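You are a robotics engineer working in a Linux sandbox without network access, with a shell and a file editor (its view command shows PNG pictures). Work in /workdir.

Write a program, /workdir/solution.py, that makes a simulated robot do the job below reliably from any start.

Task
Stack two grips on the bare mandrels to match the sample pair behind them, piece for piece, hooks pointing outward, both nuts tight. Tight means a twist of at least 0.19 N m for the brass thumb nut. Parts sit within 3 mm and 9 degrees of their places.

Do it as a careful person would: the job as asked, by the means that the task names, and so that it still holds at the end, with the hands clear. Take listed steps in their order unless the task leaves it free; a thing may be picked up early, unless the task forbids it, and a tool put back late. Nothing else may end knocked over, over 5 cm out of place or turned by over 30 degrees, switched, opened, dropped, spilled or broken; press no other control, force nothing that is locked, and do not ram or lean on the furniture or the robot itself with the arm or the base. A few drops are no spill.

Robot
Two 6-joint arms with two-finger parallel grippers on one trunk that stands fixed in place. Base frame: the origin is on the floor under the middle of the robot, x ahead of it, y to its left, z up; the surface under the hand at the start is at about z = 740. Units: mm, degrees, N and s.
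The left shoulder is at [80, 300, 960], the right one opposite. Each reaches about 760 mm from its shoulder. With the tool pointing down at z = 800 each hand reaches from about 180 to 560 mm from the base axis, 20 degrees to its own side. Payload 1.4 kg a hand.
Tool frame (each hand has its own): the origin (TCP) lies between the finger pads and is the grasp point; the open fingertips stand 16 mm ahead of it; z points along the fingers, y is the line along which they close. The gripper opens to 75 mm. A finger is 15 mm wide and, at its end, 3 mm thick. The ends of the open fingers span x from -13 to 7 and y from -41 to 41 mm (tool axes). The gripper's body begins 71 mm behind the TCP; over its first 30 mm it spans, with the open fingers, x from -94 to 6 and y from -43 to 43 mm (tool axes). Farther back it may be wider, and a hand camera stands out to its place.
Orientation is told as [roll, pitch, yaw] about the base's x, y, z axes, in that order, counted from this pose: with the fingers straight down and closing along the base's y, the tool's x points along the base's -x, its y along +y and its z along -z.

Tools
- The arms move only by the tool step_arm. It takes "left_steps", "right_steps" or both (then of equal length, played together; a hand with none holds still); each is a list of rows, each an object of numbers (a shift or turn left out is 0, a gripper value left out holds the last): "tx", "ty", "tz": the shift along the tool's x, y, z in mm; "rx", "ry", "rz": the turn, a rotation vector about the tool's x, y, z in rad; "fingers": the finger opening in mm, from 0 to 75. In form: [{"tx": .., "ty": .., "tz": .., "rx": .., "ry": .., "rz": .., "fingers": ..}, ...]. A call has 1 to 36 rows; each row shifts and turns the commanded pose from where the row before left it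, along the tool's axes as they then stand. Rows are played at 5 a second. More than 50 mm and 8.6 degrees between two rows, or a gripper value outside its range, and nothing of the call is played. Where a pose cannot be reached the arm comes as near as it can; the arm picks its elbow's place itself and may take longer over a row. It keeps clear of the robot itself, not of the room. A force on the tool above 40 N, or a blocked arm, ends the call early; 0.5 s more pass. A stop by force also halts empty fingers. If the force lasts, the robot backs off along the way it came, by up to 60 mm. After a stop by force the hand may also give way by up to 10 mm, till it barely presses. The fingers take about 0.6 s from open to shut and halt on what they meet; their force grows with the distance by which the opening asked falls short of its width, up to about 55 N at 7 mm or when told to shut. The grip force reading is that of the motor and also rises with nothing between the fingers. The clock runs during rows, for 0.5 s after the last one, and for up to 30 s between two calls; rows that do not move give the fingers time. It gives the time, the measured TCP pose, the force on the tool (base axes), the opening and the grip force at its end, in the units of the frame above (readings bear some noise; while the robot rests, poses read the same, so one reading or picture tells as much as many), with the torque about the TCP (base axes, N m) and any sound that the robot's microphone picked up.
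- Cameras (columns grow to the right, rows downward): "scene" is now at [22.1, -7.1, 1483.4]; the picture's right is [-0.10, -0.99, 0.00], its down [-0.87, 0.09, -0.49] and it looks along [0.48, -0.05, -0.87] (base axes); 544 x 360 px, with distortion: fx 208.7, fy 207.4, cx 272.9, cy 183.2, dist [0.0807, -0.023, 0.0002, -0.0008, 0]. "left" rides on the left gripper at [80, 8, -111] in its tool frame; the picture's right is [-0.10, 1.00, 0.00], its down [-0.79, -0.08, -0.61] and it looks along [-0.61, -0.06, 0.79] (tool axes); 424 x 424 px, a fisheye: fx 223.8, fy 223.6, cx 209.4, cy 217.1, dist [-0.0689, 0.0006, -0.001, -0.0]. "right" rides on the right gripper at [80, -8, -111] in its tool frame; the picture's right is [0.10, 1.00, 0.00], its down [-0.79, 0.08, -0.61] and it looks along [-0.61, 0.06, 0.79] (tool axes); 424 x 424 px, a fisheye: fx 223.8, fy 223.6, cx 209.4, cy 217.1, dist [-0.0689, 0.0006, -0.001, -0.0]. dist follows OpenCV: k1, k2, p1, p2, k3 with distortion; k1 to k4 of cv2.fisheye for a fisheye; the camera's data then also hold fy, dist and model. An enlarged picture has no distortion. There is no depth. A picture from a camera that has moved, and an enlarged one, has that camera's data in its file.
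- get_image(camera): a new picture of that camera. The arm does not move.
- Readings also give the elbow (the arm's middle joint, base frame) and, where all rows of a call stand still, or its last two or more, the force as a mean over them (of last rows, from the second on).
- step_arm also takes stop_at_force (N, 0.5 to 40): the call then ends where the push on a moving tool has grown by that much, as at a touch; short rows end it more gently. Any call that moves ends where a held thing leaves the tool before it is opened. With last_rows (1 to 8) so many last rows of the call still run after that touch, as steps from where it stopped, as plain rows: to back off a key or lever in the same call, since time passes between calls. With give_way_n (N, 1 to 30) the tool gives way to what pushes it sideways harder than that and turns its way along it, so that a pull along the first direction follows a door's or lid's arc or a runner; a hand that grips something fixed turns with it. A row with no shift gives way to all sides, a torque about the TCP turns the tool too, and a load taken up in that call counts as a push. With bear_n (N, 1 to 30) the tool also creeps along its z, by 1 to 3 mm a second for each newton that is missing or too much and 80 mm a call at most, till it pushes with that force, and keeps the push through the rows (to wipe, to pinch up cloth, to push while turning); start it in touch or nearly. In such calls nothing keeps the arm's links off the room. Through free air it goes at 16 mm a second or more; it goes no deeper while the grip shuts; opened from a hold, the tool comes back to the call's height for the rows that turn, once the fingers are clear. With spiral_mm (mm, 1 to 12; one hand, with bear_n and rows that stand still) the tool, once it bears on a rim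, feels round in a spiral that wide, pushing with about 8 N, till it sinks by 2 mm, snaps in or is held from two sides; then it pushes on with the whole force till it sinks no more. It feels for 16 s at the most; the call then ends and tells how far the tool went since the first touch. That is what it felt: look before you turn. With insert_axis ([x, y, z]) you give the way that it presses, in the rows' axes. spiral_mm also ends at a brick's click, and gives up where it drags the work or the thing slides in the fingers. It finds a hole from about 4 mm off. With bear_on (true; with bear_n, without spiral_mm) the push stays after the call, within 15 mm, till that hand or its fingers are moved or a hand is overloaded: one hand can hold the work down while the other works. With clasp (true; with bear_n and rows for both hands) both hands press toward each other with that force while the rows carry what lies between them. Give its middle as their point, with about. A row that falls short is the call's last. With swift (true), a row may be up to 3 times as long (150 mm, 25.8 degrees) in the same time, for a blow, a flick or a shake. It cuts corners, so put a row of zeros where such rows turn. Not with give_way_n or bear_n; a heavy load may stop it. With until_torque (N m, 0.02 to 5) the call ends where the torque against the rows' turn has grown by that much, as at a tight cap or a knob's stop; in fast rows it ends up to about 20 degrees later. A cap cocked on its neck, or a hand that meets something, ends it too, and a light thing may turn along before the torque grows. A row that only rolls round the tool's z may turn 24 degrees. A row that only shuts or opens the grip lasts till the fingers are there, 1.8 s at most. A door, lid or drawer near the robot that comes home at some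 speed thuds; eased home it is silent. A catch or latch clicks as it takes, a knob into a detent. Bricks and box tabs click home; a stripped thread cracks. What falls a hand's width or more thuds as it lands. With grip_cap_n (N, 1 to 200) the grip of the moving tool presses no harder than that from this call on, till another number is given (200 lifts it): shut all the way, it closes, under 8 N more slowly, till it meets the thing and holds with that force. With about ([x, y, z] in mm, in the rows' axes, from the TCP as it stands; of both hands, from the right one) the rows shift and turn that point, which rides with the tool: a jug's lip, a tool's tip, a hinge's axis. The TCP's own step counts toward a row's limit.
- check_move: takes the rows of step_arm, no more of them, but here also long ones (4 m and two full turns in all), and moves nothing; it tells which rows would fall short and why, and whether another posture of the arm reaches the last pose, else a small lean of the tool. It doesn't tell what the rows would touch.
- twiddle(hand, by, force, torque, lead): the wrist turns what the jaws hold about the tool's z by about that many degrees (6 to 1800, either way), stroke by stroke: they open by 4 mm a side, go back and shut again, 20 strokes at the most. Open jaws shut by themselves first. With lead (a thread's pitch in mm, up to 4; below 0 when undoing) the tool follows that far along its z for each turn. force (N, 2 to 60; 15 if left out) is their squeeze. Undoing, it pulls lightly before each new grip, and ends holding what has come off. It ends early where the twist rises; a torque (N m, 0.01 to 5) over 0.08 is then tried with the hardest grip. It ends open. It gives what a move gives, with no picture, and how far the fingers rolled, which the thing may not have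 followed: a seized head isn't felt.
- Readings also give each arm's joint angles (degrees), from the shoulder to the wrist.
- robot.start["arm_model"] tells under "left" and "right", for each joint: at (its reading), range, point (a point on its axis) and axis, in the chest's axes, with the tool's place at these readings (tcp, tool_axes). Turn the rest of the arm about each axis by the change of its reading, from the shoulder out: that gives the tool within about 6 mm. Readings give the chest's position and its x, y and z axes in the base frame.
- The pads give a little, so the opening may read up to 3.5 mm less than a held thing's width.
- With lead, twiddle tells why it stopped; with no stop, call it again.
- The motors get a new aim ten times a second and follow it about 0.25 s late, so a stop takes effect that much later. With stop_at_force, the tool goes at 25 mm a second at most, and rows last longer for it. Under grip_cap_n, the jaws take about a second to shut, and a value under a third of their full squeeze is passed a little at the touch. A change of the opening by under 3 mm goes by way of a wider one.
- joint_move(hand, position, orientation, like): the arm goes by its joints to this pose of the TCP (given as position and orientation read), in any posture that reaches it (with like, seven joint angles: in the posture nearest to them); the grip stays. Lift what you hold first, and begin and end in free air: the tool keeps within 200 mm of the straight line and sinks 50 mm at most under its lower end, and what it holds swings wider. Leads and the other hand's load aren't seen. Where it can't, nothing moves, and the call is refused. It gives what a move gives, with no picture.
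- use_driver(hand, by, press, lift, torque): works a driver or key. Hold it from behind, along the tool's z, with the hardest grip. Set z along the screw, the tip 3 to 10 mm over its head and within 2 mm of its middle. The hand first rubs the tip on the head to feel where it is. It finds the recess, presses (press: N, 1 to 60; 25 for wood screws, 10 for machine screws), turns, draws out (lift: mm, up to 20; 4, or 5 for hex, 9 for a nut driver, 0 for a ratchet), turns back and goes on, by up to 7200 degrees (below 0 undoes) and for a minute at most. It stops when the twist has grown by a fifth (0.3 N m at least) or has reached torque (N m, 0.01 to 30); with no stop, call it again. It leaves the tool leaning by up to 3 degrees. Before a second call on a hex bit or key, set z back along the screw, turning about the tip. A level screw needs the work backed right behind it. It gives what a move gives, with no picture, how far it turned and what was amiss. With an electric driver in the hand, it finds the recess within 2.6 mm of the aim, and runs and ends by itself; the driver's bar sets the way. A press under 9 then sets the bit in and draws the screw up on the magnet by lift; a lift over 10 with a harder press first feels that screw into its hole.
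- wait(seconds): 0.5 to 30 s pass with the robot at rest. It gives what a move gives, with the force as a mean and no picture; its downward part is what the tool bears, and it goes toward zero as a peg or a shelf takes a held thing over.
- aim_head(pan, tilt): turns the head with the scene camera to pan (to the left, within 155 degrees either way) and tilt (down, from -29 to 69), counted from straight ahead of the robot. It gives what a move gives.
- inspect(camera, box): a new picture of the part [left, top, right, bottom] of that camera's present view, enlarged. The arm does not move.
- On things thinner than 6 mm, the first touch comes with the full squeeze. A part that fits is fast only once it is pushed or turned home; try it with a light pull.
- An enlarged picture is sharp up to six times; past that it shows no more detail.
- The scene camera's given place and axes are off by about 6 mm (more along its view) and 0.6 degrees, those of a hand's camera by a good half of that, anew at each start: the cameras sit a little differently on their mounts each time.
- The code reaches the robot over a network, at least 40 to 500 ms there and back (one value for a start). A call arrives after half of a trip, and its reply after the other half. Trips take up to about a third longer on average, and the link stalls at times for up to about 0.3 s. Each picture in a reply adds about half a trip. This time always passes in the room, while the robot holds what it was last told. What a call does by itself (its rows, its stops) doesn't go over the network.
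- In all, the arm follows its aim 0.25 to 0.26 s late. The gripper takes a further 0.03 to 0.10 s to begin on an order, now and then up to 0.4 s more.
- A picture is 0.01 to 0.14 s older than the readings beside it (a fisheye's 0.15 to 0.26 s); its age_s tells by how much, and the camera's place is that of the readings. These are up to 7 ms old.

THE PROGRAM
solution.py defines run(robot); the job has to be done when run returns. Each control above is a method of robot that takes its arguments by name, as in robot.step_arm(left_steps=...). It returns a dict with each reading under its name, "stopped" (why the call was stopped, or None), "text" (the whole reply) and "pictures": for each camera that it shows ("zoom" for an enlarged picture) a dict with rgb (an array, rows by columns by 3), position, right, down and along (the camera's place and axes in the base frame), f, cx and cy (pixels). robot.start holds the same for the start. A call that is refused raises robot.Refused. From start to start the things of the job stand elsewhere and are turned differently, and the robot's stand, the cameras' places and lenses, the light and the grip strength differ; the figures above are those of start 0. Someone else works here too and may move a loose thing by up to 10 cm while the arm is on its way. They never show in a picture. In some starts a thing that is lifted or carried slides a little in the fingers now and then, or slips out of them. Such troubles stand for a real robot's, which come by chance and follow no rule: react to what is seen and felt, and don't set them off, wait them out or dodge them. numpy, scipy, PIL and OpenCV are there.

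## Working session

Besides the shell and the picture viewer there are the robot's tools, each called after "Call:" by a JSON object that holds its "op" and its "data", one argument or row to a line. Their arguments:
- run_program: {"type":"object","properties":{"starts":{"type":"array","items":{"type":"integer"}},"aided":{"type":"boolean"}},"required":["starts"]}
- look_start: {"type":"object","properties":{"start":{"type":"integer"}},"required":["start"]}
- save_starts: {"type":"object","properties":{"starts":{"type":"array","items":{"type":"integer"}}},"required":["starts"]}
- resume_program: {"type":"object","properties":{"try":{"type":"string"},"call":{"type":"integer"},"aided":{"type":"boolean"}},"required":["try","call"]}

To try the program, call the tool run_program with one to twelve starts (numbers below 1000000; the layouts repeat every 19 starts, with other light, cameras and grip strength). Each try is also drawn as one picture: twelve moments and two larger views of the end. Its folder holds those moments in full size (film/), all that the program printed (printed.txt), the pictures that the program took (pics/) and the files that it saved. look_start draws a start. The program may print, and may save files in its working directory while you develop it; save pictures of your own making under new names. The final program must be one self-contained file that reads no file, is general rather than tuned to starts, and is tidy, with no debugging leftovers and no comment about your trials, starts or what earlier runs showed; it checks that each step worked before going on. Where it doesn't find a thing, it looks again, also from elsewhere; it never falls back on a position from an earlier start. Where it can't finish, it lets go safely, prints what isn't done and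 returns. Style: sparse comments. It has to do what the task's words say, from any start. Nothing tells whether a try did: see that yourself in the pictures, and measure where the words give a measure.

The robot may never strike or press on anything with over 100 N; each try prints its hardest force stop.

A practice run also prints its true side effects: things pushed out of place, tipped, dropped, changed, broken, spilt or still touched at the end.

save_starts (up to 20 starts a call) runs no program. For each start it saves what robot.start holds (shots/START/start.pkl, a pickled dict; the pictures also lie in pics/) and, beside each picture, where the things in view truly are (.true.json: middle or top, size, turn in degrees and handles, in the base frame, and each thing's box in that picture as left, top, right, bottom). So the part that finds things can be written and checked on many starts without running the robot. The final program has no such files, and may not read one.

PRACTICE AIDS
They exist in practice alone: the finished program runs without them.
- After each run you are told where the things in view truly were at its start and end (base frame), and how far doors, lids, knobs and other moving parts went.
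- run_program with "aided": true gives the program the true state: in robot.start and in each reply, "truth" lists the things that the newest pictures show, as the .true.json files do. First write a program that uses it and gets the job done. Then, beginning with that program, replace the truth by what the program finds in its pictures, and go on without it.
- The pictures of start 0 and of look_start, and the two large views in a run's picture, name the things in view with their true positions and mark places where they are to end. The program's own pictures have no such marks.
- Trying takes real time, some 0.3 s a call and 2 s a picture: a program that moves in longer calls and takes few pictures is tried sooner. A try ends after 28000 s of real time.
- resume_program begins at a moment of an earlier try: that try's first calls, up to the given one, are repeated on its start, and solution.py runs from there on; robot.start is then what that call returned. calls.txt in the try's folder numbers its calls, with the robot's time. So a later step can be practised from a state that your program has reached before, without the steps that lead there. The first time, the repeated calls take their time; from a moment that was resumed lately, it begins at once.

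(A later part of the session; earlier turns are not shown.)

```bash
cd /workdir && cat src/f_arm.py src/g_room.py
```

```text
# -------------------------------------------------------------------- the arms

OPEN = 75.0
HAND_SHADE = 0.22       # by how much parts look darker from the hand than from the head
STICK = np.array([0.12, 0.38, 0.24, 0.25, 0.32, 0.28])      # by how many degrees a joint trails its aim
FINEST = np.array([0.05, 0.1, 0.1, 0.12, 0.12, 0.3])
# Sections of a finger: z, front and back x, inner face, outer face at the front and at the back.
FINGER = [(-32, 6.3, -48.3, 2.25, 17.2, 12.0), (-8, 6.0, -25.8, 0.5, 7.6, 5.0),
          (14.5, 7.4, -6.3, -0.1, 2.7, 0.7), (16, 5.6, -2.6, -0.05, 2.0, 2.0)]


def finger(sign):
    rings = np.array([[[f, o, z], [b, ob, z], [b, i, z], [f, i, z]] for z, f, b, i, o, ob in FINGER])
    return Solid(rings if sign > 0 else (rings * [1, -1, 1])[:, ::-1], rims=False, gap=1.0, floor=False)


FINGERS = {1: finger(1), -1: finger(-1)}
PALM = Solid([oblong(z, 55, 60) + [-39, 0, 0] for z in (-101, -62)])


def fingers_at(T, opening):
    return [(body, T @ at(y=sign * opening / 2)) for sign, body in FINGERS.items()]


def read_pose(reply, side):
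    roll, pitch, yaw = reply[side + "_orientation"]
    return pose(rot("z", yaw) @ rot("y", pitch) @ rot("x", roll) @ DOWN_TOOL, reply[side + "_position"])


def between(A, B, step, turn=6.0):
    """Poses on the straight way from A to B, without A."""
    n = max(1, math.ceil(np.linalg.norm(B[:3, 3] - A[:3, 3]) / step),
            math.ceil(angle_between(A[:3, :3], B[:3, :3]) / turn))
    w = logm(A[:3, :3].T @ B[:3, :3])
    return [pose(A[:3, :3] @ expm(w * k / n), A[:3, 3] + (B[:3, 3] - A[:3, 3]) * k / n) for k in range(1, n + 1)]


def reachable(side, T):
    """T, or the pose next to it that lies inside the arm's limits."""
    q, spare = joints_for(side, T)
    inside = np.clip(q, np.maximum(Q_LOW + 1, [-180, -180, 22, -180, -180, -180]), Q_HIGH - 1)
    if np.all(inside == q) and wrist_room(q) > 2:
        return T
    inside[[1, 3]] -= (inside[2] - q[2]) / 2
    inside[3] += min(wrist_room(inside) - 2, 0)
    return chain(side, inside)[0]


def paced(poses, start, top=45.0):
    """Some of the poses, so spaced that the hand starts and ends gently."""
    chain_of = [start] + poses
    way = np.cumsum([max(np.linalg.norm(A[:3, 3] - B[:3, 3]), 5.6 * angle_between(A[:3, :3], B[:3, :3]))
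                     for A, B in zip(chain_of, poses)])
    kept, last = [], 0.0
    for T, here, ahead in zip(poses, way, way[1:]):
        if ahead - last > min(top, 15 + 0.4 * min(last, way[-1] - here)):
            kept.append(T)
            last = here
    return kept + poses[-1:]


class Slack:
    """Kalman estimate of how the hand's true pose differs from the motors' reading.

    The state holds errors of the arm's foot, of the joints and of the tool, and a remainder that
    only holds near the posture in which it was last seen."""

    SIGMA = np.array([7, 7, 3, .7, .7, .4] + [1.5] * 6 + [1, 1, 1, .4, .4, .4] + [.8, .8, .8, .2, .2, .2])

    def __init__(self, side):
        self.side, self.foot = side, at(60, 300 * SIDES[side], 960)
        self.x, self.P, self.q = np.zeros(24), np.diag(self.SIGMA ** 2), np.zeros(6)

    def fade(self, q):
        return np.r_[np.ones(18), np.full(6, math.exp(-np.linalg.norm(q - self.q) / 60))]

    def model(self, q, x):
        return moved(self.foot, x[:6]) @ inv(self.foot) @ moved(chain(self.side, q + x[6:12])[0], x[12:18] + x[18:])

    def true(self, T):
        q = joints_for(self.side, T)[0]
        return self.model(q, self.x * self.fade(q)) @ inv(chain(self.side, q)[0]) @ T

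    def reading(self, T, rounds=3):
        X = T
        for _ in range(rounds):
            X = X @ inv(self.true(X)) @ T
        return pose(squared(X[:3, :3]), X[:3, 3])

    def predict(self, read, seen):
        """The state at this posture, and where a thing seen from the tool lies, with its derivative."""
        q = joints_for(self.side, read)[0]
        fade = self.fade(q)
        x, P = self.x * fade, self.P * np.outer(fade, fade) + np.diag(self.SIGMA ** 2 * (1 - fade ** 2))
        T = self.model(q, x) @ seen
        H = np.stack([offset(T, self.model(q, x + 0.01 * e) @ seen) / 0.01 for e in np.eye(24)], 1)
        return q, x, P, T, H

    def spread(self, read, seen):
        _, _, P, _, H = self.predict(read, seen)
        return np.sqrt(np.diag(H @ P @ H.T))

    def learn(self, read, seen, known, noise):
        self.q, x, P, T, H = self.predict(read, seen)
        gain = P @ H.T @ np.linalg.inv(H @ P @ H.T + noise)
        self.x, self.P = x + gain @ offset(T, known), P - gain @ H @ P


class Arm:
    def __init__(self, robot, side):
        self.robot, self.side, self.slack = robot, side, Slack(side)
        self.take(robot.start)
        self.aim, self.aim_known = self.read, False
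        self.opening = OPEN
        start = robot.start["pictures"][side]
        self.lens, self.given_mount = Lens(start), inv(self.read) @ camera_pose(start)
        self.mount_fix = np.eye(4)
        self.failures = []

    def take(self, reply):
        self.read = read_pose(reply, self.side)
        self.joints = [float(a) for a in reply[self.side + "_joint angles"]]
        self.width = reply[self.side + "_grip_width"]
        self.force = np.array(reply[self.side + "_wrist_force"])
        self.torque = np.array(reply[self.side + "_wrist_torque"])
        return reply

    @property
    def T(self):
        return self.slack.true(self.read)

    @property
    def lag(self):
        return np.linalg.norm(self.read[:3, 3] - self.aim[:3, 3])

    def margin(self, T):
        return reach_margin(self.side, self.slack.reading(T, 1))

    def play(self, aims, **options):
        """Send the commanded pose through `aims`; tell why the call ended early, if it did."""
        rows = []
        for goal in aims:
            for T in between(self.aim, reachable(self.side, goal), 48.0, 8.3):
                D = inv(self.aim) @ T
                shift, turn = D[:3, 3].round(1), logm(D[:3, :3]).round(4)       # as finely as the robot takes them
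                self.aim = self.aim @ pose(expm(turn), shift)
                values = [*shift, *turn, self.opening]
                rows.append(dict(zip(("tx", "ty", "tz", "rx", "ry", "rz", "fingers"), map(float, values))))
        for k in range(0, len(rows), 36):
            reply = self.take(self.robot.step_arm(**{self.side + "_steps": rows[k:k + 36]}, **options))
            if reply["stopped"]:
                self.aim, self.aim_known = self.read, False
                return reply["stopped"]
        return None

    def follow(self, path, **options):
        return self.play([self.slack.reading(T) for T in path], **options)

    def correct(self, T, step=6.0):
        """Go straight to T, aiming each joint that has to move so far ahead as its friction takes."""
        path = [joints_for(self.side, X)[0] for X in between(self.read, self.slack.reading(T), step)]
        now, aim = (joints_for(self.side, X)[0] for X in (self.read, self.aim))
        way = np.sign(path[-1] - now)
        lead = way * np.clip(way * (aim - now), STICK, STICK + 0.3)
        lead = np.where(np.abs(path[-1] - now) > FINEST, lead, aim - path[-1])
        return self.play([chain(self.side, q + lead)[0] for q in path]) or ("it fell short" if self.lag > 25 else None)

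    def settle(self, T, tolerance, tries, H=np.eye(4)):
        """Correct the hand's pose till the frame H on it is within `tolerance`, in its own axes, of its place."""
        for _ in range(tries):
            if np.all(np.abs(offset(T @ H, self.T @ H)) <= [*tolerance, 1.5, 1.5, 1.5]):
                break
            stop = self.correct(T)
            if stop:
                return stop
        return None

    def jump(self, T):
        self.aim = self.slack.reading(T)
        angles = Rotation.from_matrix(self.aim[:3, :3] @ DOWN_TOOL).as_euler("xyz", degrees=True)
        reply = self.robot.joint_move(hand=self.side, position=self.aim[:3, 3].tolist(), orientation=angles.tolist(),
                                      like=self.joints)
        self.aim_known = not self.take(reply)["stopped"]

    def set_fingers(self, opening, rows=1, **options):
        self.opening = opening
        return self.play([self.aim] * rows, **options)

    def place(self, view):
        view.C = self.T @ view.mount
        return view

    def view_of(self, pic):
        view = View(pic)
        view.mount, view.shade = self.mount_fix @ inv(self.read) @ view.C, HAND_SHADE
        return self.place(view).behind(fingers_at(self.T, self.width) + [(PALM, self.T)])

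    def wide(self):
        return self.view_of(self.robot.get_image(camera=self.side)["pictures"][self.side])

    def zoom(self, point, radius):
        d = apply(inv(self.T @ self.mount_fix @ self.given_mount), point)
        half = int(np.clip(self.lens.fx * math.atan2(radius, np.linalg.norm(d)), 30, 150))
        u, v = np.clip(self.lens.project(d), half, [self.lens.w - half, self.lens.h - half]).astype(int).tolist()
        reply = self.robot.inspect(camera=self.side, box=[u - half, v - half, u + half, v + half])
        return self.view_of(reply["pictures"]["zoom"])

    def learn(self, fit, known, sigma, views=()):
        """Use a fitted thing whose pose is known to within `sigma`; give back its pose thereafter."""
        seen = inv(self.T) @ fit.T
        noise = np.linalg.inv(fit.info / 9 + 1e-6 * np.eye(6)) + np.diag(np.square(sigma))
        self.slack.learn(self.read, seen, known, noise)
        for view in views:
            self.place(view)
        return self.T @ seen

    def find_fingers(self):
        """Learn where the camera truly sits from a picture of the open fingers."""
        view = self.zoom(apply(self.T, [0, 0, 3]), 58)
        view.screens = []
        body, T = Group(fingers_at(np.eye(4), OPEN)), self.T
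        ray = unit(T[:3, 3] - view.C[:3, 3])
        fits = [refine([view], body, search(view, body, [shifted(T, d * ray)], 40, 1, 1)[0],
                       [4, 4, 4, .3, .3, .3], (3, 3, 2, 1.5, 1), T) for d in range(-15, 16, 3)]
        best = max(fits, key=lambda f: f.score)
        if best.score > 0.4:
            self.mount_fix = inv(best.T) @ T @ self.mount_fix
        return best.score > 0.4


# -------------------------------------------------------------- keeping clear

# Balls that fill a finger: z, radius, and their x.
FINGER_BALLS = [(15, 1.5, (6, 0, -5)), (8, 2.2, (5, -1, -6, -10)), (0, 3, (3.5, -3, -10, -16)),
                (-9, 4, (2, -6, -14, -22)), (-20, 6, (0, -10, -20, -31)), (-33, 8.5, (-2, -15, -28, -41)),
                (-48, 11, (-5, -22, -39, -56)), (-62, 13, (-7, -25, -44, -63, -82))]
CAMERA = np.array([87.0, 8.0, -120.0])


@functools.lru_cache(maxsize=None)
def hand_balls(side, opening):
    """Rows of x, y, z and radius that fill the hand, in the tool's frame."""
    camera = CAMERA * [1, SIDES[side], 1]
    balls = [(x, s * (opening / 2 + r), z, r) for z, r, xs in FINGER_BALLS for x in xs for s in (1, -1)]
    balls += [(x, y, -85, 14) for x in (-8, -32, -56, -80) for y in (-29, 0, 29)]
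    balls += [(-44, 0, z, 31) for z in (-115, -145)] + [(*camera, 16)]
    balls += [(x, camera[1], -122, 8) for x in range(-5, 75, 13)]
    return np.array(balls, float)


def load_balls(thing, H):
    """The same for a held thing."""
    points = apply(H, thing.body.V[:, ::4].reshape(-1, 3))
    return np.c_[points, np.zeros(len(points))]


def arm_balls(side, T):
    _, p, axes = chain(side, joints_for(side, T)[0])
    motor = SIDES[side] * axes[4]
    return np.array([(*p[4], 36), (*(p[4] + 40 * motor), 36), (*(p[4] + 80 * motor), 38), (*p[3], 42),
                     *((*(p[3] + (p[2] - p[3]) * t), 42) for t in (0.2, 0.4))])


def prism(body, T):
    """A body as an upright prism with rounded corners: middle, yaw, core half sizes, rounding and top."""
    points, R = apply(T, body.points), rot("z", yaw_of(T) if abs(T[2, 0]) < 0.8 else heading_of(T))[:2, :2]
    flat = points[:, :2] @ R
    half = np.ptp(flat, axis=0) / 2
    rounding = 0.7 * half.min() if len(points) > 12 else 0.0
    return [*(R @ (flat.min(0) + half)), *R[:, 0], *(half - rounding), rounding, points[:, 2].max()]


ROBOT = [[60, 300, 1, 0, 0, 0, 85, 1020], [60, -300, 1, 0, 0, 0, 85, 1020], [10, 0, 1, 0, 0, 0, 70, 1500],
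         [0, 0, 1, 0, 168, 450, 0, 858]]


class Room:
    """What the hand must keep off."""

    def __init__(self, items):
        self.prisms = np.array(ROBOT + [prism(body, T) for body, T in items], float)

    def gaps(self, balls):
        """The distance of each ball from the nearest prism."""
        x, y, c, s, a, b, rounding, top = self.prisms.T
        dx, dy = balls[..., 0, None] - x, balls[..., 1, None] - y
        side = np.hypot(np.maximum(abs(c * dx + s * dy) - a, 0), np.maximum(abs(c * dy - s * dx) - b, 0)) - rounding
        over = balls[..., 2, None] - top
        distance = np.hypot(np.maximum(side, 0), np.maximum(over, 0)) + np.minimum(np.maximum(side, over), 0)
        return distance.min(-1) - balls[..., 3]

    def gap(self, side, T, balls, spare_tips=False):
        """The least distance of the arm and the balls that ride on its tool from the prisms and the bench."""
        placed = np.vstack([np.c_[apply(T, balls[:, :3]), balls[:, 3]], arm_balls(side, T)])
        height = placed[:, 2] - placed[:, 3] - TABLE_Z
        if spare_tips:
            height[:len(balls)][balls[:, 2] > -40] = np.inf
        return min(self.gaps(placed).min(), height.min())


def azimuth(side, p):
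    return math.degrees(math.atan2(p[1] - 300 * SIDES[side], p[0] - 60))


def outward(side, p):
    return unit([p[0] - 60, p[1] - 300 * SIDES[side], 0.0])


def round_about(side, bearing, radius, z, lean):
    return pose(tool_axes(bearing, lean), [60, 300 * SIDES[side], z] + rot("z", bearing) @ [radius, 0, 0])


def stations(side, T, scatter):
    """Postures to pass through on the way from or to T, with `scatter` more of them at random."""
    p, q, out = T[:3, 3], joints_for(side, T)[0], []
    for rise in (0, 40, 90, 150, 210):
        ways = (shifted(T, rise * UP - pull * outward(side, p)) for pull in range(0 if rise else 80, 260, 10))
        out += [X for X in ways if reach_margin(side, X) > 10 and X[2, 3] < 1020][:1]
    out += [round_about(side, azimuth(side, p), 340, z, 15) for z in (830, 970)]
    out = [joints_for(side, X)[0] for X in out] + [q + [0, -a, 0, a / 2, 0, 0] for a in (8, 16, 26)]
    out += list(q + [0, -12, 5, 0, 0, 0] + np.random.default_rng(0).normal(0, [7, 9, 12, 12, 12, 20], (scatter, 6)))
    return [q for q in out if np.all(q > Q_LOW + 3) and np.all(q < Q_HIGH - 3) and q[2] > 26 and wrist_room(q) > 5]


def route(room, side, A, B, balls, laden=False):
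    """Poses from A to B that keep clear of the room, low ones if the hand is laden; None if there are none."""
    for scatter, clearance in ((0, 24), (25, 18), (60, 10)):
        nodes = [joints_for(side, T)[0] for T in (A, B)] + stations(side, A, scatter) + stations(side, B, scatter)
        poses = shortest_way(room, side, nodes, balls, clearance, laden)
        if poses:
            return poses[:-1] + [B]
    return None


def shortest_way(room, side, nodes, balls, clearance, laden):
    """The way from the first posture to the second over any of the others."""
    poses = [chain(side, q)[0] for q in nodes]
    places, gaps = [T[:3, 3] for T in poses], [room.gap(side, T, balls) for T in poses]

    def needed(p):
        return min([clearance] + [gaps[k] - 3 + 0.15 * np.linalg.norm(p - places[k]) for k in (0, 1)])

    def length(i, k):
        return max(np.linalg.norm(places[i] - places[k]), 4.5 * np.abs(nodes[i] - nodes[k]).max())

    def leg(i, k):
        way = []
        for t in np.linspace(0, 1, int(length(i, k) / 14) + 2)[1:]:
            way.append(chain(side, nodes[i] + (nodes[k] - nodes[i]) * t)[0])
            if room.gap(side, way[-1], balls) < needed(way[-1][:3, 3]):
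                return None
        return way

    free = {k for k, gap in enumerate(gaps) if gap >= needed(places[k])}
    reached, queue, last, cost = {0: []}, [], 0, 0.0
    while last != 1:
        for k in free - set(reached):
            height = (places[last][2] + places[k][2]) / 2 - TABLE_Z
            total = cost + 30 + length(last, k) * (1 + laden * height / 80)
            heapq.heappush(queue, (total + length(k, 1), total, last, k))
        way = None
        while not way:
            if not queue:
                return None
            _, cost, i, last = heapq.heappop(queue)
            way = None if last in reached else leg(i, last)
        reached[last] = reached[i] + way
    return reached[1]
```

```bash
cd /workdir && cat src/h_plan.py src/i_bench.py
```

```text
# ------------------------------------------------------------------ planning

NO_WAY = math.inf
PAD = np.array([[6.0, 0, -8], [6.5, 0, 16], [-6, 0, 15.5], [-26, 0, -8]])
HOVER = 24.0


def strain(margin):
    return 8 * math.exp(-margin / 7) if margin > 3 else NO_WAY


def risk(gap):
    return 14 * math.exp(-gap / 4) if gap > 0.5 else NO_WAY


def grip_pose(thing, T, angle, lean, low, along=0.0):
    """The hand astride a thing that lies at T, its fingertips `low` above the thing's underside."""
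    turn = rot("z", yaw_of(T) + angle)
    points = apply(T, thing.body.points) @ turn
    pad = PAD @ tool_axes(0, lean).T
    tip = pad[:, 2].argmin()
    level = pad[tip, 2] + np.clip(np.ptp(points[:, 2]) - low - 1, 3, 8)
    section = np.mean([np.interp(level, edge[:, 2], edge[:, 0]) for edge in (pad[tip::-1], pad[tip:])])
    p = [points[:, 0].mean() + along - section, (points[:, 1].min() + points[:, 1].max()) / 2,
         points[:, 2].min() + low - pad[tip, 2]]
    return pose(turn @ tool_axes(0, lean), turn @ p)


def span(thing, H):
    """A thing's width between the fingers."""
    return np.ptp(apply(H, thing.body.points)[:, 1])


def way_in(room, arm, G, thing, H, opening):
    """The cost of coming to G and of leaving it, and the two offsets from G through which that goes."""
    cost = strain(arm.margin(G))
    if cost == NO_WAY:
        return NO_WAY, None
    balls, load = hand_balls(arm.side, round(opening)), load_balls(thing, H)
    gap = room.gap(arm.side, G, balls, True)
    if risk(gap) == NO_WAY:
        return NO_WAY, None
    load = np.c_[apply(G, load[:, :3]), load[:, 3]]
    snug = min(room.gaps(load).min(), 6) - 1
    rise, back = load[:, 2].max() + 45 - G[2, 3], G[:3, 2] / G[2, 2]
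    best = NO_WAY, None
    for first, then in ((UP, UP), (UP, back), (back, back)):
        near = 12 * first
        far = near + 8 * first + (rise - 20) * then
        offsets = (near, (near + far) / 2, far)
        if min(room.gaps(load + [*d, 0]).min() for d in offsets) > snug:
            least = min([gap] + [room.gap(arm.side, shifted(G, d), balls, True) + 0.1 * d[2] for d in offsets])
            clear = room.gap(arm.side, shifted(G, far), balls)
            total = cost + risk(least) + risk(clear - 4) + strain(min(arm.margin(shifted(G, d)) for d in (near, far)))
            if total < best[0]:
                best = total, (near, far)
            if total < cost + risk(gap) + 0.3:
                break
    return best


class Grasp:
    """A way to take hold of a standing thing, with what speaks against it."""

    def __init__(self, arm, thing, angle, lean, low, along, play):
        self.arm, self.thing, self.play = arm, thing, play
        self.style, self.way = (angle, lean, low, along), None
        skew = 0 if thing.kind == NUT else abs(wrap(angle, 180))
        self.cost = (abs(lean - 20) / 15 + max(lean - 44, 0) / 3 + abs(along) / 2 + (10 - play) / 3
                     + min(skew / 12, 3 + (90 - skew) / 12) * (2 if thing.shape == "pommel" else 1)
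                     + abs(low - usual_low(thing)) / 10)

    def pose(self, T=None):
        return grip_pose(self.thing, self.thing.T if T is None else T, *self.style)

    def weigh(self, room, T=None):
        T = self.thing.T if T is None else T
        G = self.pose(T)
        if reach_margin(self.arm.side, G) < -12:
            return NO_WAY
        self.H = inv(G) @ T
        self.opening = min(span(self.thing, self.H) + 2 * self.play, OPEN)
        cost, self.way = way_in(room, self.arm, G, self.thing, self.H, self.opening)
        cost += 6 * sum(alike(X, G, 30, 12) for X in self.arm.failures)
        return self.cost + cost + abs(wrap(heading_of(G) - azimuth(self.arm.side, T[:3, 3]))) / 90


class Tumble(Grasp):
    """A way to take hold of a fallen thing from which a change of lean sets it down with `down` downward."""

    def __init__(self, arm, thing, down, angle, lean, along, play):
        self.arm, self.thing, self.play = arm, thing, play
        self.style, self.way = (down, angle, lean, along), None
        self.cost = abs(lean - 10) / 30 + abs(along) / 3 + (10 - play) / 3
        self.cost += footing(arm.side, thing, inv(self.pose()) @ thing.T, [down])[0]

    def pose(self, T=None):
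        T = self.thing.T if T is None else T
        down, angle, lean, along = self.style
        way, body = T[:3, :3] @ down, self.thing.body
        R = tool_axes(math.degrees(math.atan2(way[1], way[0])) + angle, lean)
        points = apply(T, body.points)
        p = apply(T, core_of(self.thing) + along * np.array(down)) - 9 * R[:, 2]
        p += R[:, 1] * (((points - p) @ R[:, 1]).min() + np.ptp(points @ R[:, 1]) / 2)
        return pose(R, p + UP * max(points[:, 2].min() + 3 - (p + PAD @ R.T)[:, 2].min(), 0))


def core_of(thing):
    return np.array([6.0, 0, 21] if thing.shape == "pommel" else [0, 0, thing.body.height / 2])


def rests(thing):
    """What may point down when a thing is set down; a pommel on its head is righted by way of its back."""
    return [STANDING, (-1, 0, 0) if thing.shape == "pommel" else (0, 0, 1)]


def footing(side, thing, H, downs=()):
    """The best way to set a held thing down: its cost, the level frame under it in the tool's axes, and its rest."""
    balls, points = hand_balls(side, round(span(thing, H) + 16)), apply(H, thing.body.points)
    tips, tipping = balls[:, 2] > -40, math.degrees(math.atan2(13, thing.body.height / 2))
    ways = []
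    for down, loss in [(down, 12 * abs(down[0])) for down in downs or rests(thing)] + [(-thing.T[2, :3], 25)]:
        rest, d = resting(thing.body, down), H[:3, :3] @ down
        ideal, aside = math.degrees(math.atan2(d[0], d[2])), math.degrees(math.asin(np.clip(d[1], -1, 1)))
        for lean in (np.clip(ideal, -42, 58), *range(-42, 59, 4)):
            R, tilt = rot("y", lean - ideal) @ H[:3, :3] @ rest[:3, :3].T, abs(wrap(lean - ideal))
            heights, foot = balls[:, :3] @ R[:, 2] - balls[:, 3], (points @ R[:, 2]).min()
            ground = min(foot, heights[tips].min() - 1)
            cost = (loss + 10 * (tilt / (0.6 * tipping)) ** 2 + tilt / 20 + abs(aside) / 10 + (foot - ground) / 3
                    + risk(heights[~tips].min() - ground - 4))
            ways.append((cost, pose(R, H[:3, 3] + R[:, 2] * (ground - H[:3, 3] @ R[:, 2])), rest))
    return min(ways, key=lambda way: way[0])


def usual_low(thing):
    return {"ring": 3.0, "nut": 3.5, "ferrule": 4.5, "long block": 10.0}.get(thing.shape, 7.0)


LEANS = (10, 20, 25, 30, 35, 40, 44, 48, 51)


def any_grasps(arms, thing):
    if not thing.upright:
        return [Tumble(arm, thing, *style) for arm in arms for style in itertools.product(
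            rests(thing), (0, 180), range(-40, 51, 10), (0, -5) if thing.body.height > 20 else (0,), (10, 5))]
    low, height = usual_low(thing), thing.body.height
    postures = [(lean, low) for lean in (0, *LEANS)]
    if height > 20:
        postures += [(lean, height - 14) for lean in (20, 35, 48, 54, 58)]
    offsets = (0,) if thing.kind == NUT else (0, -4, 4, -7)
    return [Grasp(arm, thing, angle, lean, low, along, play) for arm in arms for angle in range(0, 360, 15)
            for lean, low in postures for along in offsets for play in (10, 5)
            if abs(wrap(yaw_of(thing.T) + angle - azimuth(arm.side, thing.middle))) < 125]


def cheapest(options, weigh, count=1, limit=NO_WAY):
    """The few options of least weight, as pairs of weight and option; none weighs less than its cost."""
    found = []
    for option in sorted(options, key=lambda o: o.cost):
        if option.cost >= (found[-1][0] if len(found) == count else limit):
            break
        weight = weigh(option)
        if weight < limit:
            found = sorted(found + [(weight, option)], key=lambda f: f[0])[:count]
    return found


def threading(room, arm, stack, thing, H, spare=0):
    """The cost of threading a held thing, its yaw on the mandrel and how far it can be lowered."""
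    balls = hand_balls(arm.side, round(span(thing, H) + 12))
    full = TIP_Z - stack.seat(stack.kinds.index(thing.kind, stack.count))
    yaws = {"pommel": (0,), "nut": range(0, 360, 15)}.get(thing.shape, (0, 180))
    best = NO_WAY, None, None
    for yaw in yaws:
        X = stack.foot @ at(z=TIP_Z, yaw=yaw) @ inv(H)
        if reach_margin(arm.side, X) < -12:
            continue
        cost = strain(arm.margin(shifted(X, HOVER * UP)) + 2 - spare) + max(180 - tilt_of(X) - 30, 0) / 2
        if thing.kind == NUT:
            cost += abs(wrap(yaw_of(X) - 90 * SIDES[arm.side])) / 60
        depth = min(full, (64 + H[2, 3]) / max(-H[2, 2], 0.3))
        for d in np.linspace(0, depth, 5):
            low = shifted(X, -d * UP)
            if arm.margin(low) < 2 + spare or room.gap(arm.side, low, balls) < 10 + spare:
                depth = d - depth / 4
                break
        cost += (full - depth) / 30 if depth >= min(full, 40) else NO_WAY
        if cost < best[0]:
            best = cost, yaw, depth
    return best


def direct_grasps(room, arms, stack, thing):
    """The grasps with which a standing thing can go straight onto the stack; their cost includes the threading."""
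    grasps = []
    for arm in arms:
        for lean in LEANS[:-2]:
            for angle in (0,) if thing.kind == NUT else (0, 180):
                low = usual_low(thing)
                cost = threading(room, arm, stack, thing, inv(grip_pose(thing, np.eye(4), angle, lean, low)), 4)[0]
                for turn in range(0, 360, 15) if thing.kind == NUT else (angle,):
                    for along, play in ((0, 10), (0, 5), (4, 5), (-4, 5))[:2 if thing.kind == NUT else 4]:
                        grasps.append(Grasp(arm, thing, turn, lean, low, along, play))
                        grasps[-1].cost += cost
    return [g for g in grasps if g.cost < NO_WAY]


class TipGuess:
    """Odds on where a mandrel's tip truly is, beside the place at which the hand's camera shows it."""

    PLACES = np.mgrid[-4:4.1:0.25, -4:4.1:0.25].reshape(2, -1).T

    def __init__(self, found_before, play):
        self.play = np.array(play)
        likeliest = sum(found_before, np.zeros(2)) / (len(found_before) + 0.7)
        self.odds = np.exp(-np.linalg.norm(self.PLACES - likeliest, axis=1) / 0.7)

    def caught(self, aside):
        return 1 / (1 + (((self.PLACES - aside) / self.play) ** 2).sum(1) ** 2)

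    def best(self):
        return max(self.PLACES, key=lambda aside: self.odds @ self.caught(aside))

    def missed(self, aside):
        self.odds *= 1 - 0.9 * self.caught(aside)


class Spot:
    """A level place on which to put a held thing down."""

    def __init__(self, T, cost):
        self.T, self.cost, self.way = T, cost, None


def awkwardness(side, G):
    p = G[:3, 3]
    return (abs(wrap(heading_of(G) - azimuth(side, p))) / 90) ** 2 + strain(reach_margin(side, G) - 10) \
        + max(350 - math.hypot(p[0] - 60, p[1] - 300 * SIDES[side]), 0) / 25


def put_down(room, plate, arm, thing, H, takers=()):
    """The best free spot for a held thing, if possible one from which one of the `takers` gets it."""
    doubt, foot, rest = footing(arm.side, thing, H)
    takers = sorted((g for g in takers if g.play == 10 and tilt_of(rest) < 1), key=lambda g: g.cost)
    takers = [(g, g.pose(np.eye(4))) for g in takers if thing.kind != NUT or g.style[0] % 90 == 0][:4]
    spots, reach = [], np.linalg.norm(apply(rest, thing.body.points)[:, :2], axis=1).max() + min(doubt, 10)
    for x in range(280, 530, 35):
        for y in plate[1, 3] + np.arange(-440, 441, 40):
            free = room.gaps(np.array([x, y, TABLE_Z, reach]))
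            if free < 22 or math.hypot(x - 60, y - 300 * SIDES[arm.side]) > 640:
                continue
            for yaw in range(0, 360, 30):
                T = at(x, y, TABLE_Z, yaw)
                cost = awkwardness(arm.side, T @ inv(foot)) + 40 / free + abs(y - plate[1, 3]) / 400
                if cost < NO_WAY:
                    onward = min([g.cost + awkwardness(g.arm.side, T @ G) for g, G in takers] + [40])
                    spots.append(Spot(T, cost + onward * bool(takers)))

    def weigh(spot):
        cost, spot.way = way_in(room, arm, spot.T @ inv(foot), thing, H, span(thing, H) + 16)
        if takers and cost < NO_WAY:
            cost += min([g.weigh(room, spot.T) - g.cost for g, _ in takers] + [40])
        return spot.cost + cost

    spots.sort(key=lambda s: s.cost)
    return (cheapest(spots[:80], weigh) or cheapest(spots[80::7], weigh) or [(NO_WAY, None)])[0]


def drag_way(room, arms, thing):
    """The best way to draw a thing to where it can be grasped: arm, first and last pose, and offset to come by."""
    top = apply(thing.T, thing.body.points)
    top = top[top[:, 2] > top[:, 2].max() - 3].mean(0)
    tips = np.vstack([body.V[-2:].reshape(-1, 3) for body in FINGERS.values()])
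    load = np.c_[apply(thing.T, thing.body.points[::3]), np.zeros(len(thing.body.points[::3]))]
    snug = min(room.gaps(load).min() - 1, 5)
    postures = []
    for arm in arms:
        for aside, lean, roll in itertools.product((0, -20, 20, -50, 50), (0, 20, 40, 50, 55, 59, 63), range(-90, 91, 30)):
            R = tool_axes(azimuth(arm.side, top) + aside, lean) @ rot("z", roll)
            low = tips @ R.T
            G = pose(R, top - low[low[:, 2] < low[:, 2].min() + 1].mean(0))
            back = 30 * unit(UP - outward(arm.side, top))
            cost = min(arm.margin(G), arm.margin(shifted(G, back)))
            cost = strain(cost) + lean / 30 + abs(roll) / 90 + abs(aside) / 50
            if cost < NO_WAY:
                postures.append((cost + risk(room.gap(arm.side, G, hand_balls(arm.side, 0)) - 3), arm, G, back))
    postures = sorted((p for p in postures if p[0] < NO_WAY), key=lambda p: p[0])[:12]
    best = NO_WAY, None
    for turn in range(0, 360, 30) if postures else ():
        d = rot("z", turn) @ [70.0, 0, 0]
        steps = [d * t for t in (0.25, 0.5, 0.75, 1)]
        if min(room.gaps(load + [*s, 0]).min() for s in steps) < snug:
            continue
        for cost, arm, G, back in postures:
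            cost += strain(arm.margin(shifted(G, d))) + 2 * d @ outward(arm.side, top) / 70
            cost += risk(min(room.gap(arm.side, shifted(G, s), hand_balls(arm.side, 0)) for s in steps) - 3)
            if cost < best[0]:
                there = Thing(thing.kind, shifted(thing.T, d))
                cost += (cheapest(any_grasps(arms, there), lambda g: g.weigh(room), limit=15) or [(30,)])[0][0]
                best = min(best, (cost, (arm, G, shifted(G, d), back)), key=lambda b: b[0])
                break
    return best[1]


def nut_grip(stack, heading, lean):
    T = stack.piece(-1)[1]
    return grip_pose(Thing(NUT, T), T, heading - yaw_of(T), lean, 4.5)


def off_nut(stack, heading, lean):
    return shifted(nut_grip(stack, heading, lean), rot("z", heading) @ [-35, 0, 12])


def nut_stroke(room, arms, stack):
    """The arm, its lean, and the first and last heading of the best stroke for turning a nut down."""
    best = -NO_WAY, None
    for arm in arms:
        for lean in (15, 20, 25, 30, 35):
            first = None
            for heading in range(120, -121, -5):
                G = nut_grip(stack, heading, lean)
                if arm.margin(G) > 9 and room.gap(arm.side, G, hand_balls(arm.side, 44)) > 12:
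                    first = heading if first is None else min(first, heading + 150)
                    if first - heading >= 45:
                        best = max(best, (first - heading - 1.5 * lean, (arm, lean, first, heading)), key=lambda b: b[0])
                else:
                    first = None
    return best[1]


# ------------------------------------------------------------------- the job

GRIP = 25.0
TIGHT = 0.38        # N m as read: the twist asked for, the joints' friction and a margin


class Trouble(Exception):
    pass


def park_pose(side):
    return round_about(side, 100 * SIDES[side], 320, 980, 10)


class Bench:
    """What is known of the things on the bench, and the looking that tells it."""

    def __init__(self, robot):
        self.robot = robot
        self.plate = self.sample = self.scene = None
        self.stacks, self.samples, self.things, self.let_downs = [], [], [], []

    def fixed(self, without=None, finished=False):
        """The fixture and the sample with all that is or will be on them, but for one mandrel."""
        items = [(body, self.plate @ T) for body, T in fixture_members()[1:]] + [(PLATE, self.sample)]
        items += [piece for stack in self.stacks + self.samples for piece in stack.pieces(finished)]
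        return [(body, T) for body, T in items if not without or np.linalg.norm((T - without.foot)[:2, 3]) > 5]

    def loose(self, without=None):
        return [(t.body, t.T) for t in self.things if t is not without]

    def room(self, thing=None, stack=None, finished=False):
        return Room(self.fixed(stack, finished) + self.loose(thing))

    def wanted(self):
        return [kind for stack in self.stacks for kind in stack.wanted]

    def missing(self):
        return collections.Counter(self.wanted()) - collections.Counter(t.kind for t in self.things)

    def lacks(self, stack):
        return any(kind in self.missing() for kind in stack.wanted[:1])

    def close_up(self, point, focal):
        lens = self.scene.lens
        half = np.array([lens.w, lens.h]) / 2 * lens.fx / focal
        middle = np.clip(self.scene.pixels(np.array(point, float)), half, [lens.w, lens.h] - half)
        box = np.r_[middle - half, middle + half].astype(int).tolist()
        return View(self.robot.inspect(camera="scene", box=box)["pictures"]["zoom"])

    def find_plates(self, pan, tilt):
        self.robot.aim_head(pan=pan, tilt=tilt)
        self.scene = View(self.robot.get_image(camera="scene")["pictures"]["scene"])
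        rough = find_labels(self.scene)
        if rough is None:
            return False
        plate = fit_plate(self.close_up(apply(rough[0], [-10, 0, 60]), 1300), fixture_members(), rough[:1])
        if plate is None:
            return False
        view = self.close_up(apply(rough[1], [-10, 0, 65]), 1400)
        sample = fit_plate(view, fixture_members()[:2], [rough[1], plate @ at(x=(inv(plate) @ rough[1])[0, 3])])
        if sample is None:
            return False
        readings = {side: read_stack(view, sample @ at(y=s * MANDREL_Y)) for side, s in SIDES.items()}
        self.plate, self.sample = plate, sample
        self.samples = [Stack(sample, side, kinds, len(kinds)) for side, (kinds, _) in readings.items()]
        self.stacks = [Stack(plate, side, kinds) for side, (kinds, _) in readings.items()]
        return all(cost < 7 for _, cost in readings.values())

    def doubted(self, sightings, least):
        """The sightings that have the least merit, after being marked down where such a part was sought in vain."""
        for guess in itertools.chain(*sightings):
            guess.merit -= 15 * sum(t.kind == guess.kind and t.near(guess, 20) for t in self.let_downs)
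        ranked = (sorted(guesses, key=lambda t: -t.merit) for guesses in sightings)
        return [guesses for guesses in ranked if guesses[0].merit > least]

    def survey(self, fallen):
        """Find the loose parts anew with the head's camera, but for those that are hidden; give back its views."""
        fixed, known = self.fixed(), self.things
        scene = self.scene.behind(fixed, 4)
        hidden = [t for t in known if scene.visible(apply(inv(scene.C) @ t.T, t.body.points)).mean() < 0.8]
        views = [self.close_up([x, self.plate[1, 3] + y, TABLE_Z + 10], 900) for x in (375, 650) for y in (-390, 0, 390)]
        sightings = self.doubted([g for view in views for g in find_things(view, fixed, KINDS, fallen)], 20)
        self.things = sort_out(sightings + [[Thing(t.kind, t.T, 100)] for t in hidden], self.wanted())
        for k, thing in enumerate(self.things):
            thing.sure = not fallen
            same = (t for t in known if t.kind == thing.kind and t.upright == thing.upright and t.near(thing, 10))
            self.things[k] = next(same, thing)
        return views

    def look_for_missing(self, views):
        """Go through the views till all parts are plainly seen; failing that, try the mandrels, then weak signs."""
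        found, gains = [], collections.Counter()
        for view in views if self.missing() else ():
            found += self.doubted(find_things(view, self.fixed() + self.loose(), list(self.missing()), True, True), 8)
            if self.take_up(found, 24):
                return
            gains.update({s: self.next_piece_gain(view, s) for s in self.stacks if self.lacks(s)})
        for stack, gain in gains.most_common():
            stack.count += gain > 10 and self.lacks(stack)
        self.take_up(found, 8)

    def take_up(self, sightings, least):
        for guess in sorted(itertools.chain(*sightings), key=lambda t: -t.merit):
            if guess.merit > least and guess.kind in self.missing() and not any(guess.near(t, 12) for t in self.things):
                self.things.append(guess)
        return not self.missing()

    def with_pieces(self, *more):
        """The fixture and what is on its mandrels as one body."""
        pieces = [piece for stack in self.stacks for piece in stack.pieces()] + list(more)
        return Group(fixture_members() + [(body, inv(self.plate) @ T) for body, T in pieces])

    def sight_fixture(self, arm, close=None, held=()):
        """Correct an arm's idea of its own pose from a look at the fixture."""
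        body = self.with_pieces()
        views = [v.behind(self.loose() + list(held), 2) for v in (arm.wide(), close) if v]
        T = self.plate
        if arm.slack.spread(arm.read, inv(arm.T) @ T)[:3].max() > 4:
            starts = search(views[0], body, [T @ at(yaw=a) for a in (-6, -3, 0, 3, 6)], 36, 2, 4)
            T = max((refine(views[:1], body, X, (15, 15, 15, 4, 4, 4), (6, 5, 4, 3, 2, 1)) for X in starts),
                    key=lambda f: f.merit).T
        else:
            T = refine(views[:1], body, T, (4, 4, 4, 1, 1, 1), (4, 3, 2, 1.5, 1)).T
        fit = refine(views, body, T, (4, 4, 4, 1, 1, 1), (4, 3, 2, 1.5, 1, 1))
        if fit.score > 0.3:
            arm.learn(fit, self.plate, (0.1, 0.1, 0.1, 0.03, 0.03, 0.03))
        return fit.score > 0.3

    def sight_thing(self, arm, thing, reach):
        """Bring a thing's pose, and the arm's idea of its own, up to date from the hand's camera."""
        spread, first_look = arm.slack.spread(arm.read, inv(arm.T) @ thing.T), reach > 8
        view = arm.zoom(thing.middle, 32 + reach).behind(self.fixed() + self.loose(thing))
        turns = [thing.T[2, :3] * a for a in (-12, -6, 6, 12) if thing.kind != NUT or not thing.upright]
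        tilt = 1 if thing.upright else 6
        fit = locate(view, thing.body, thing.T, (8, 8, 3, tilt, tilt, 10 if turns else 0.1), reach, turns)
        if first_look and (fit.score < 0.4 or not thing.sure):
            fit = self.any_rest(view, thing, fit)
            tint = face_tint(view, thing.shape, fit.T)
            if fit.score < 0.33 and misfit(tint, TINTS[thing.tint], view.shade) > 9:
                return False
        if fit.score < 0.25:
            return False
        before, thing.sure = thing.T, True
        if thing.lay(fit.T, self.fixed()).upright and tilt_of(fit.T) < 4 and abs(fit.T[2, 3] - thing.T[2, 3]) < 4 + 3 * spread[2]:
            miss = np.linalg.norm((fit.T - before)[:2, 3])
            loose = 4 if first_look and tilt == 1 and miss < 2.5 * math.hypot(4, spread[:2].max()) else 100
            known = shifted(thing.T, (before - thing.T)[:3, 3] * [1, 1, 0] * (loose == 4))
            thing.lay(arm.learn(fit, known, (loose, loose, 0.2, 0.1, 0.1, 100)), self.fixed())
        return True

    def any_rest(self, view, thing, fit):
        """The given fit, or a clearly better one of the thing standing or lying anyhow."""
        small = view.shrunk(min(1.4 / view.scale(thing.middle), 1))
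        for fallen in (False, True):
            rough = fits_near(small, small.pixels(thing.middle), thing.shape, self.fixed(), fallen)
            for start in sorted(rough, key=lambda f: -f.merit)[:3]:
                other = refine([view], thing.body, start.T, (8, 8, 3, 6, 6, 10) if fallen else (8, 8, 3, 1, 1, 10))
                if other.merit > max(fit.merit, 0) * (1.2 if fallen and tilt_of(fit.T) < 9 else 1.05):
                    fit = other
        return fit

    def next_piece_gain(self, view, stack):
        """How much better a view is explained with a stack's next piece on its mandrel than without."""
        views, sigma = [view.behind(self.loose())], (2.5, 2.5, 2.5, 0.3, 0.3, 0.3)
        on, off = (refine(views, group, self.plate, sigma, (6, 4, 3, 2, 1.3, 1))
                   for group in (self.with_pieces(stack.piece(stack.count)), self.with_pieces()))
        return on.merit - off.merit

    def looks_right(self, stack):
        view = self.close_up(apply(self.plate, [-10, 0, 65]), 1400)
        return read_stack(view, self.plate @ at(y=SIDES[stack.side] * MANDREL_Y))[0] == stack.kinds
```

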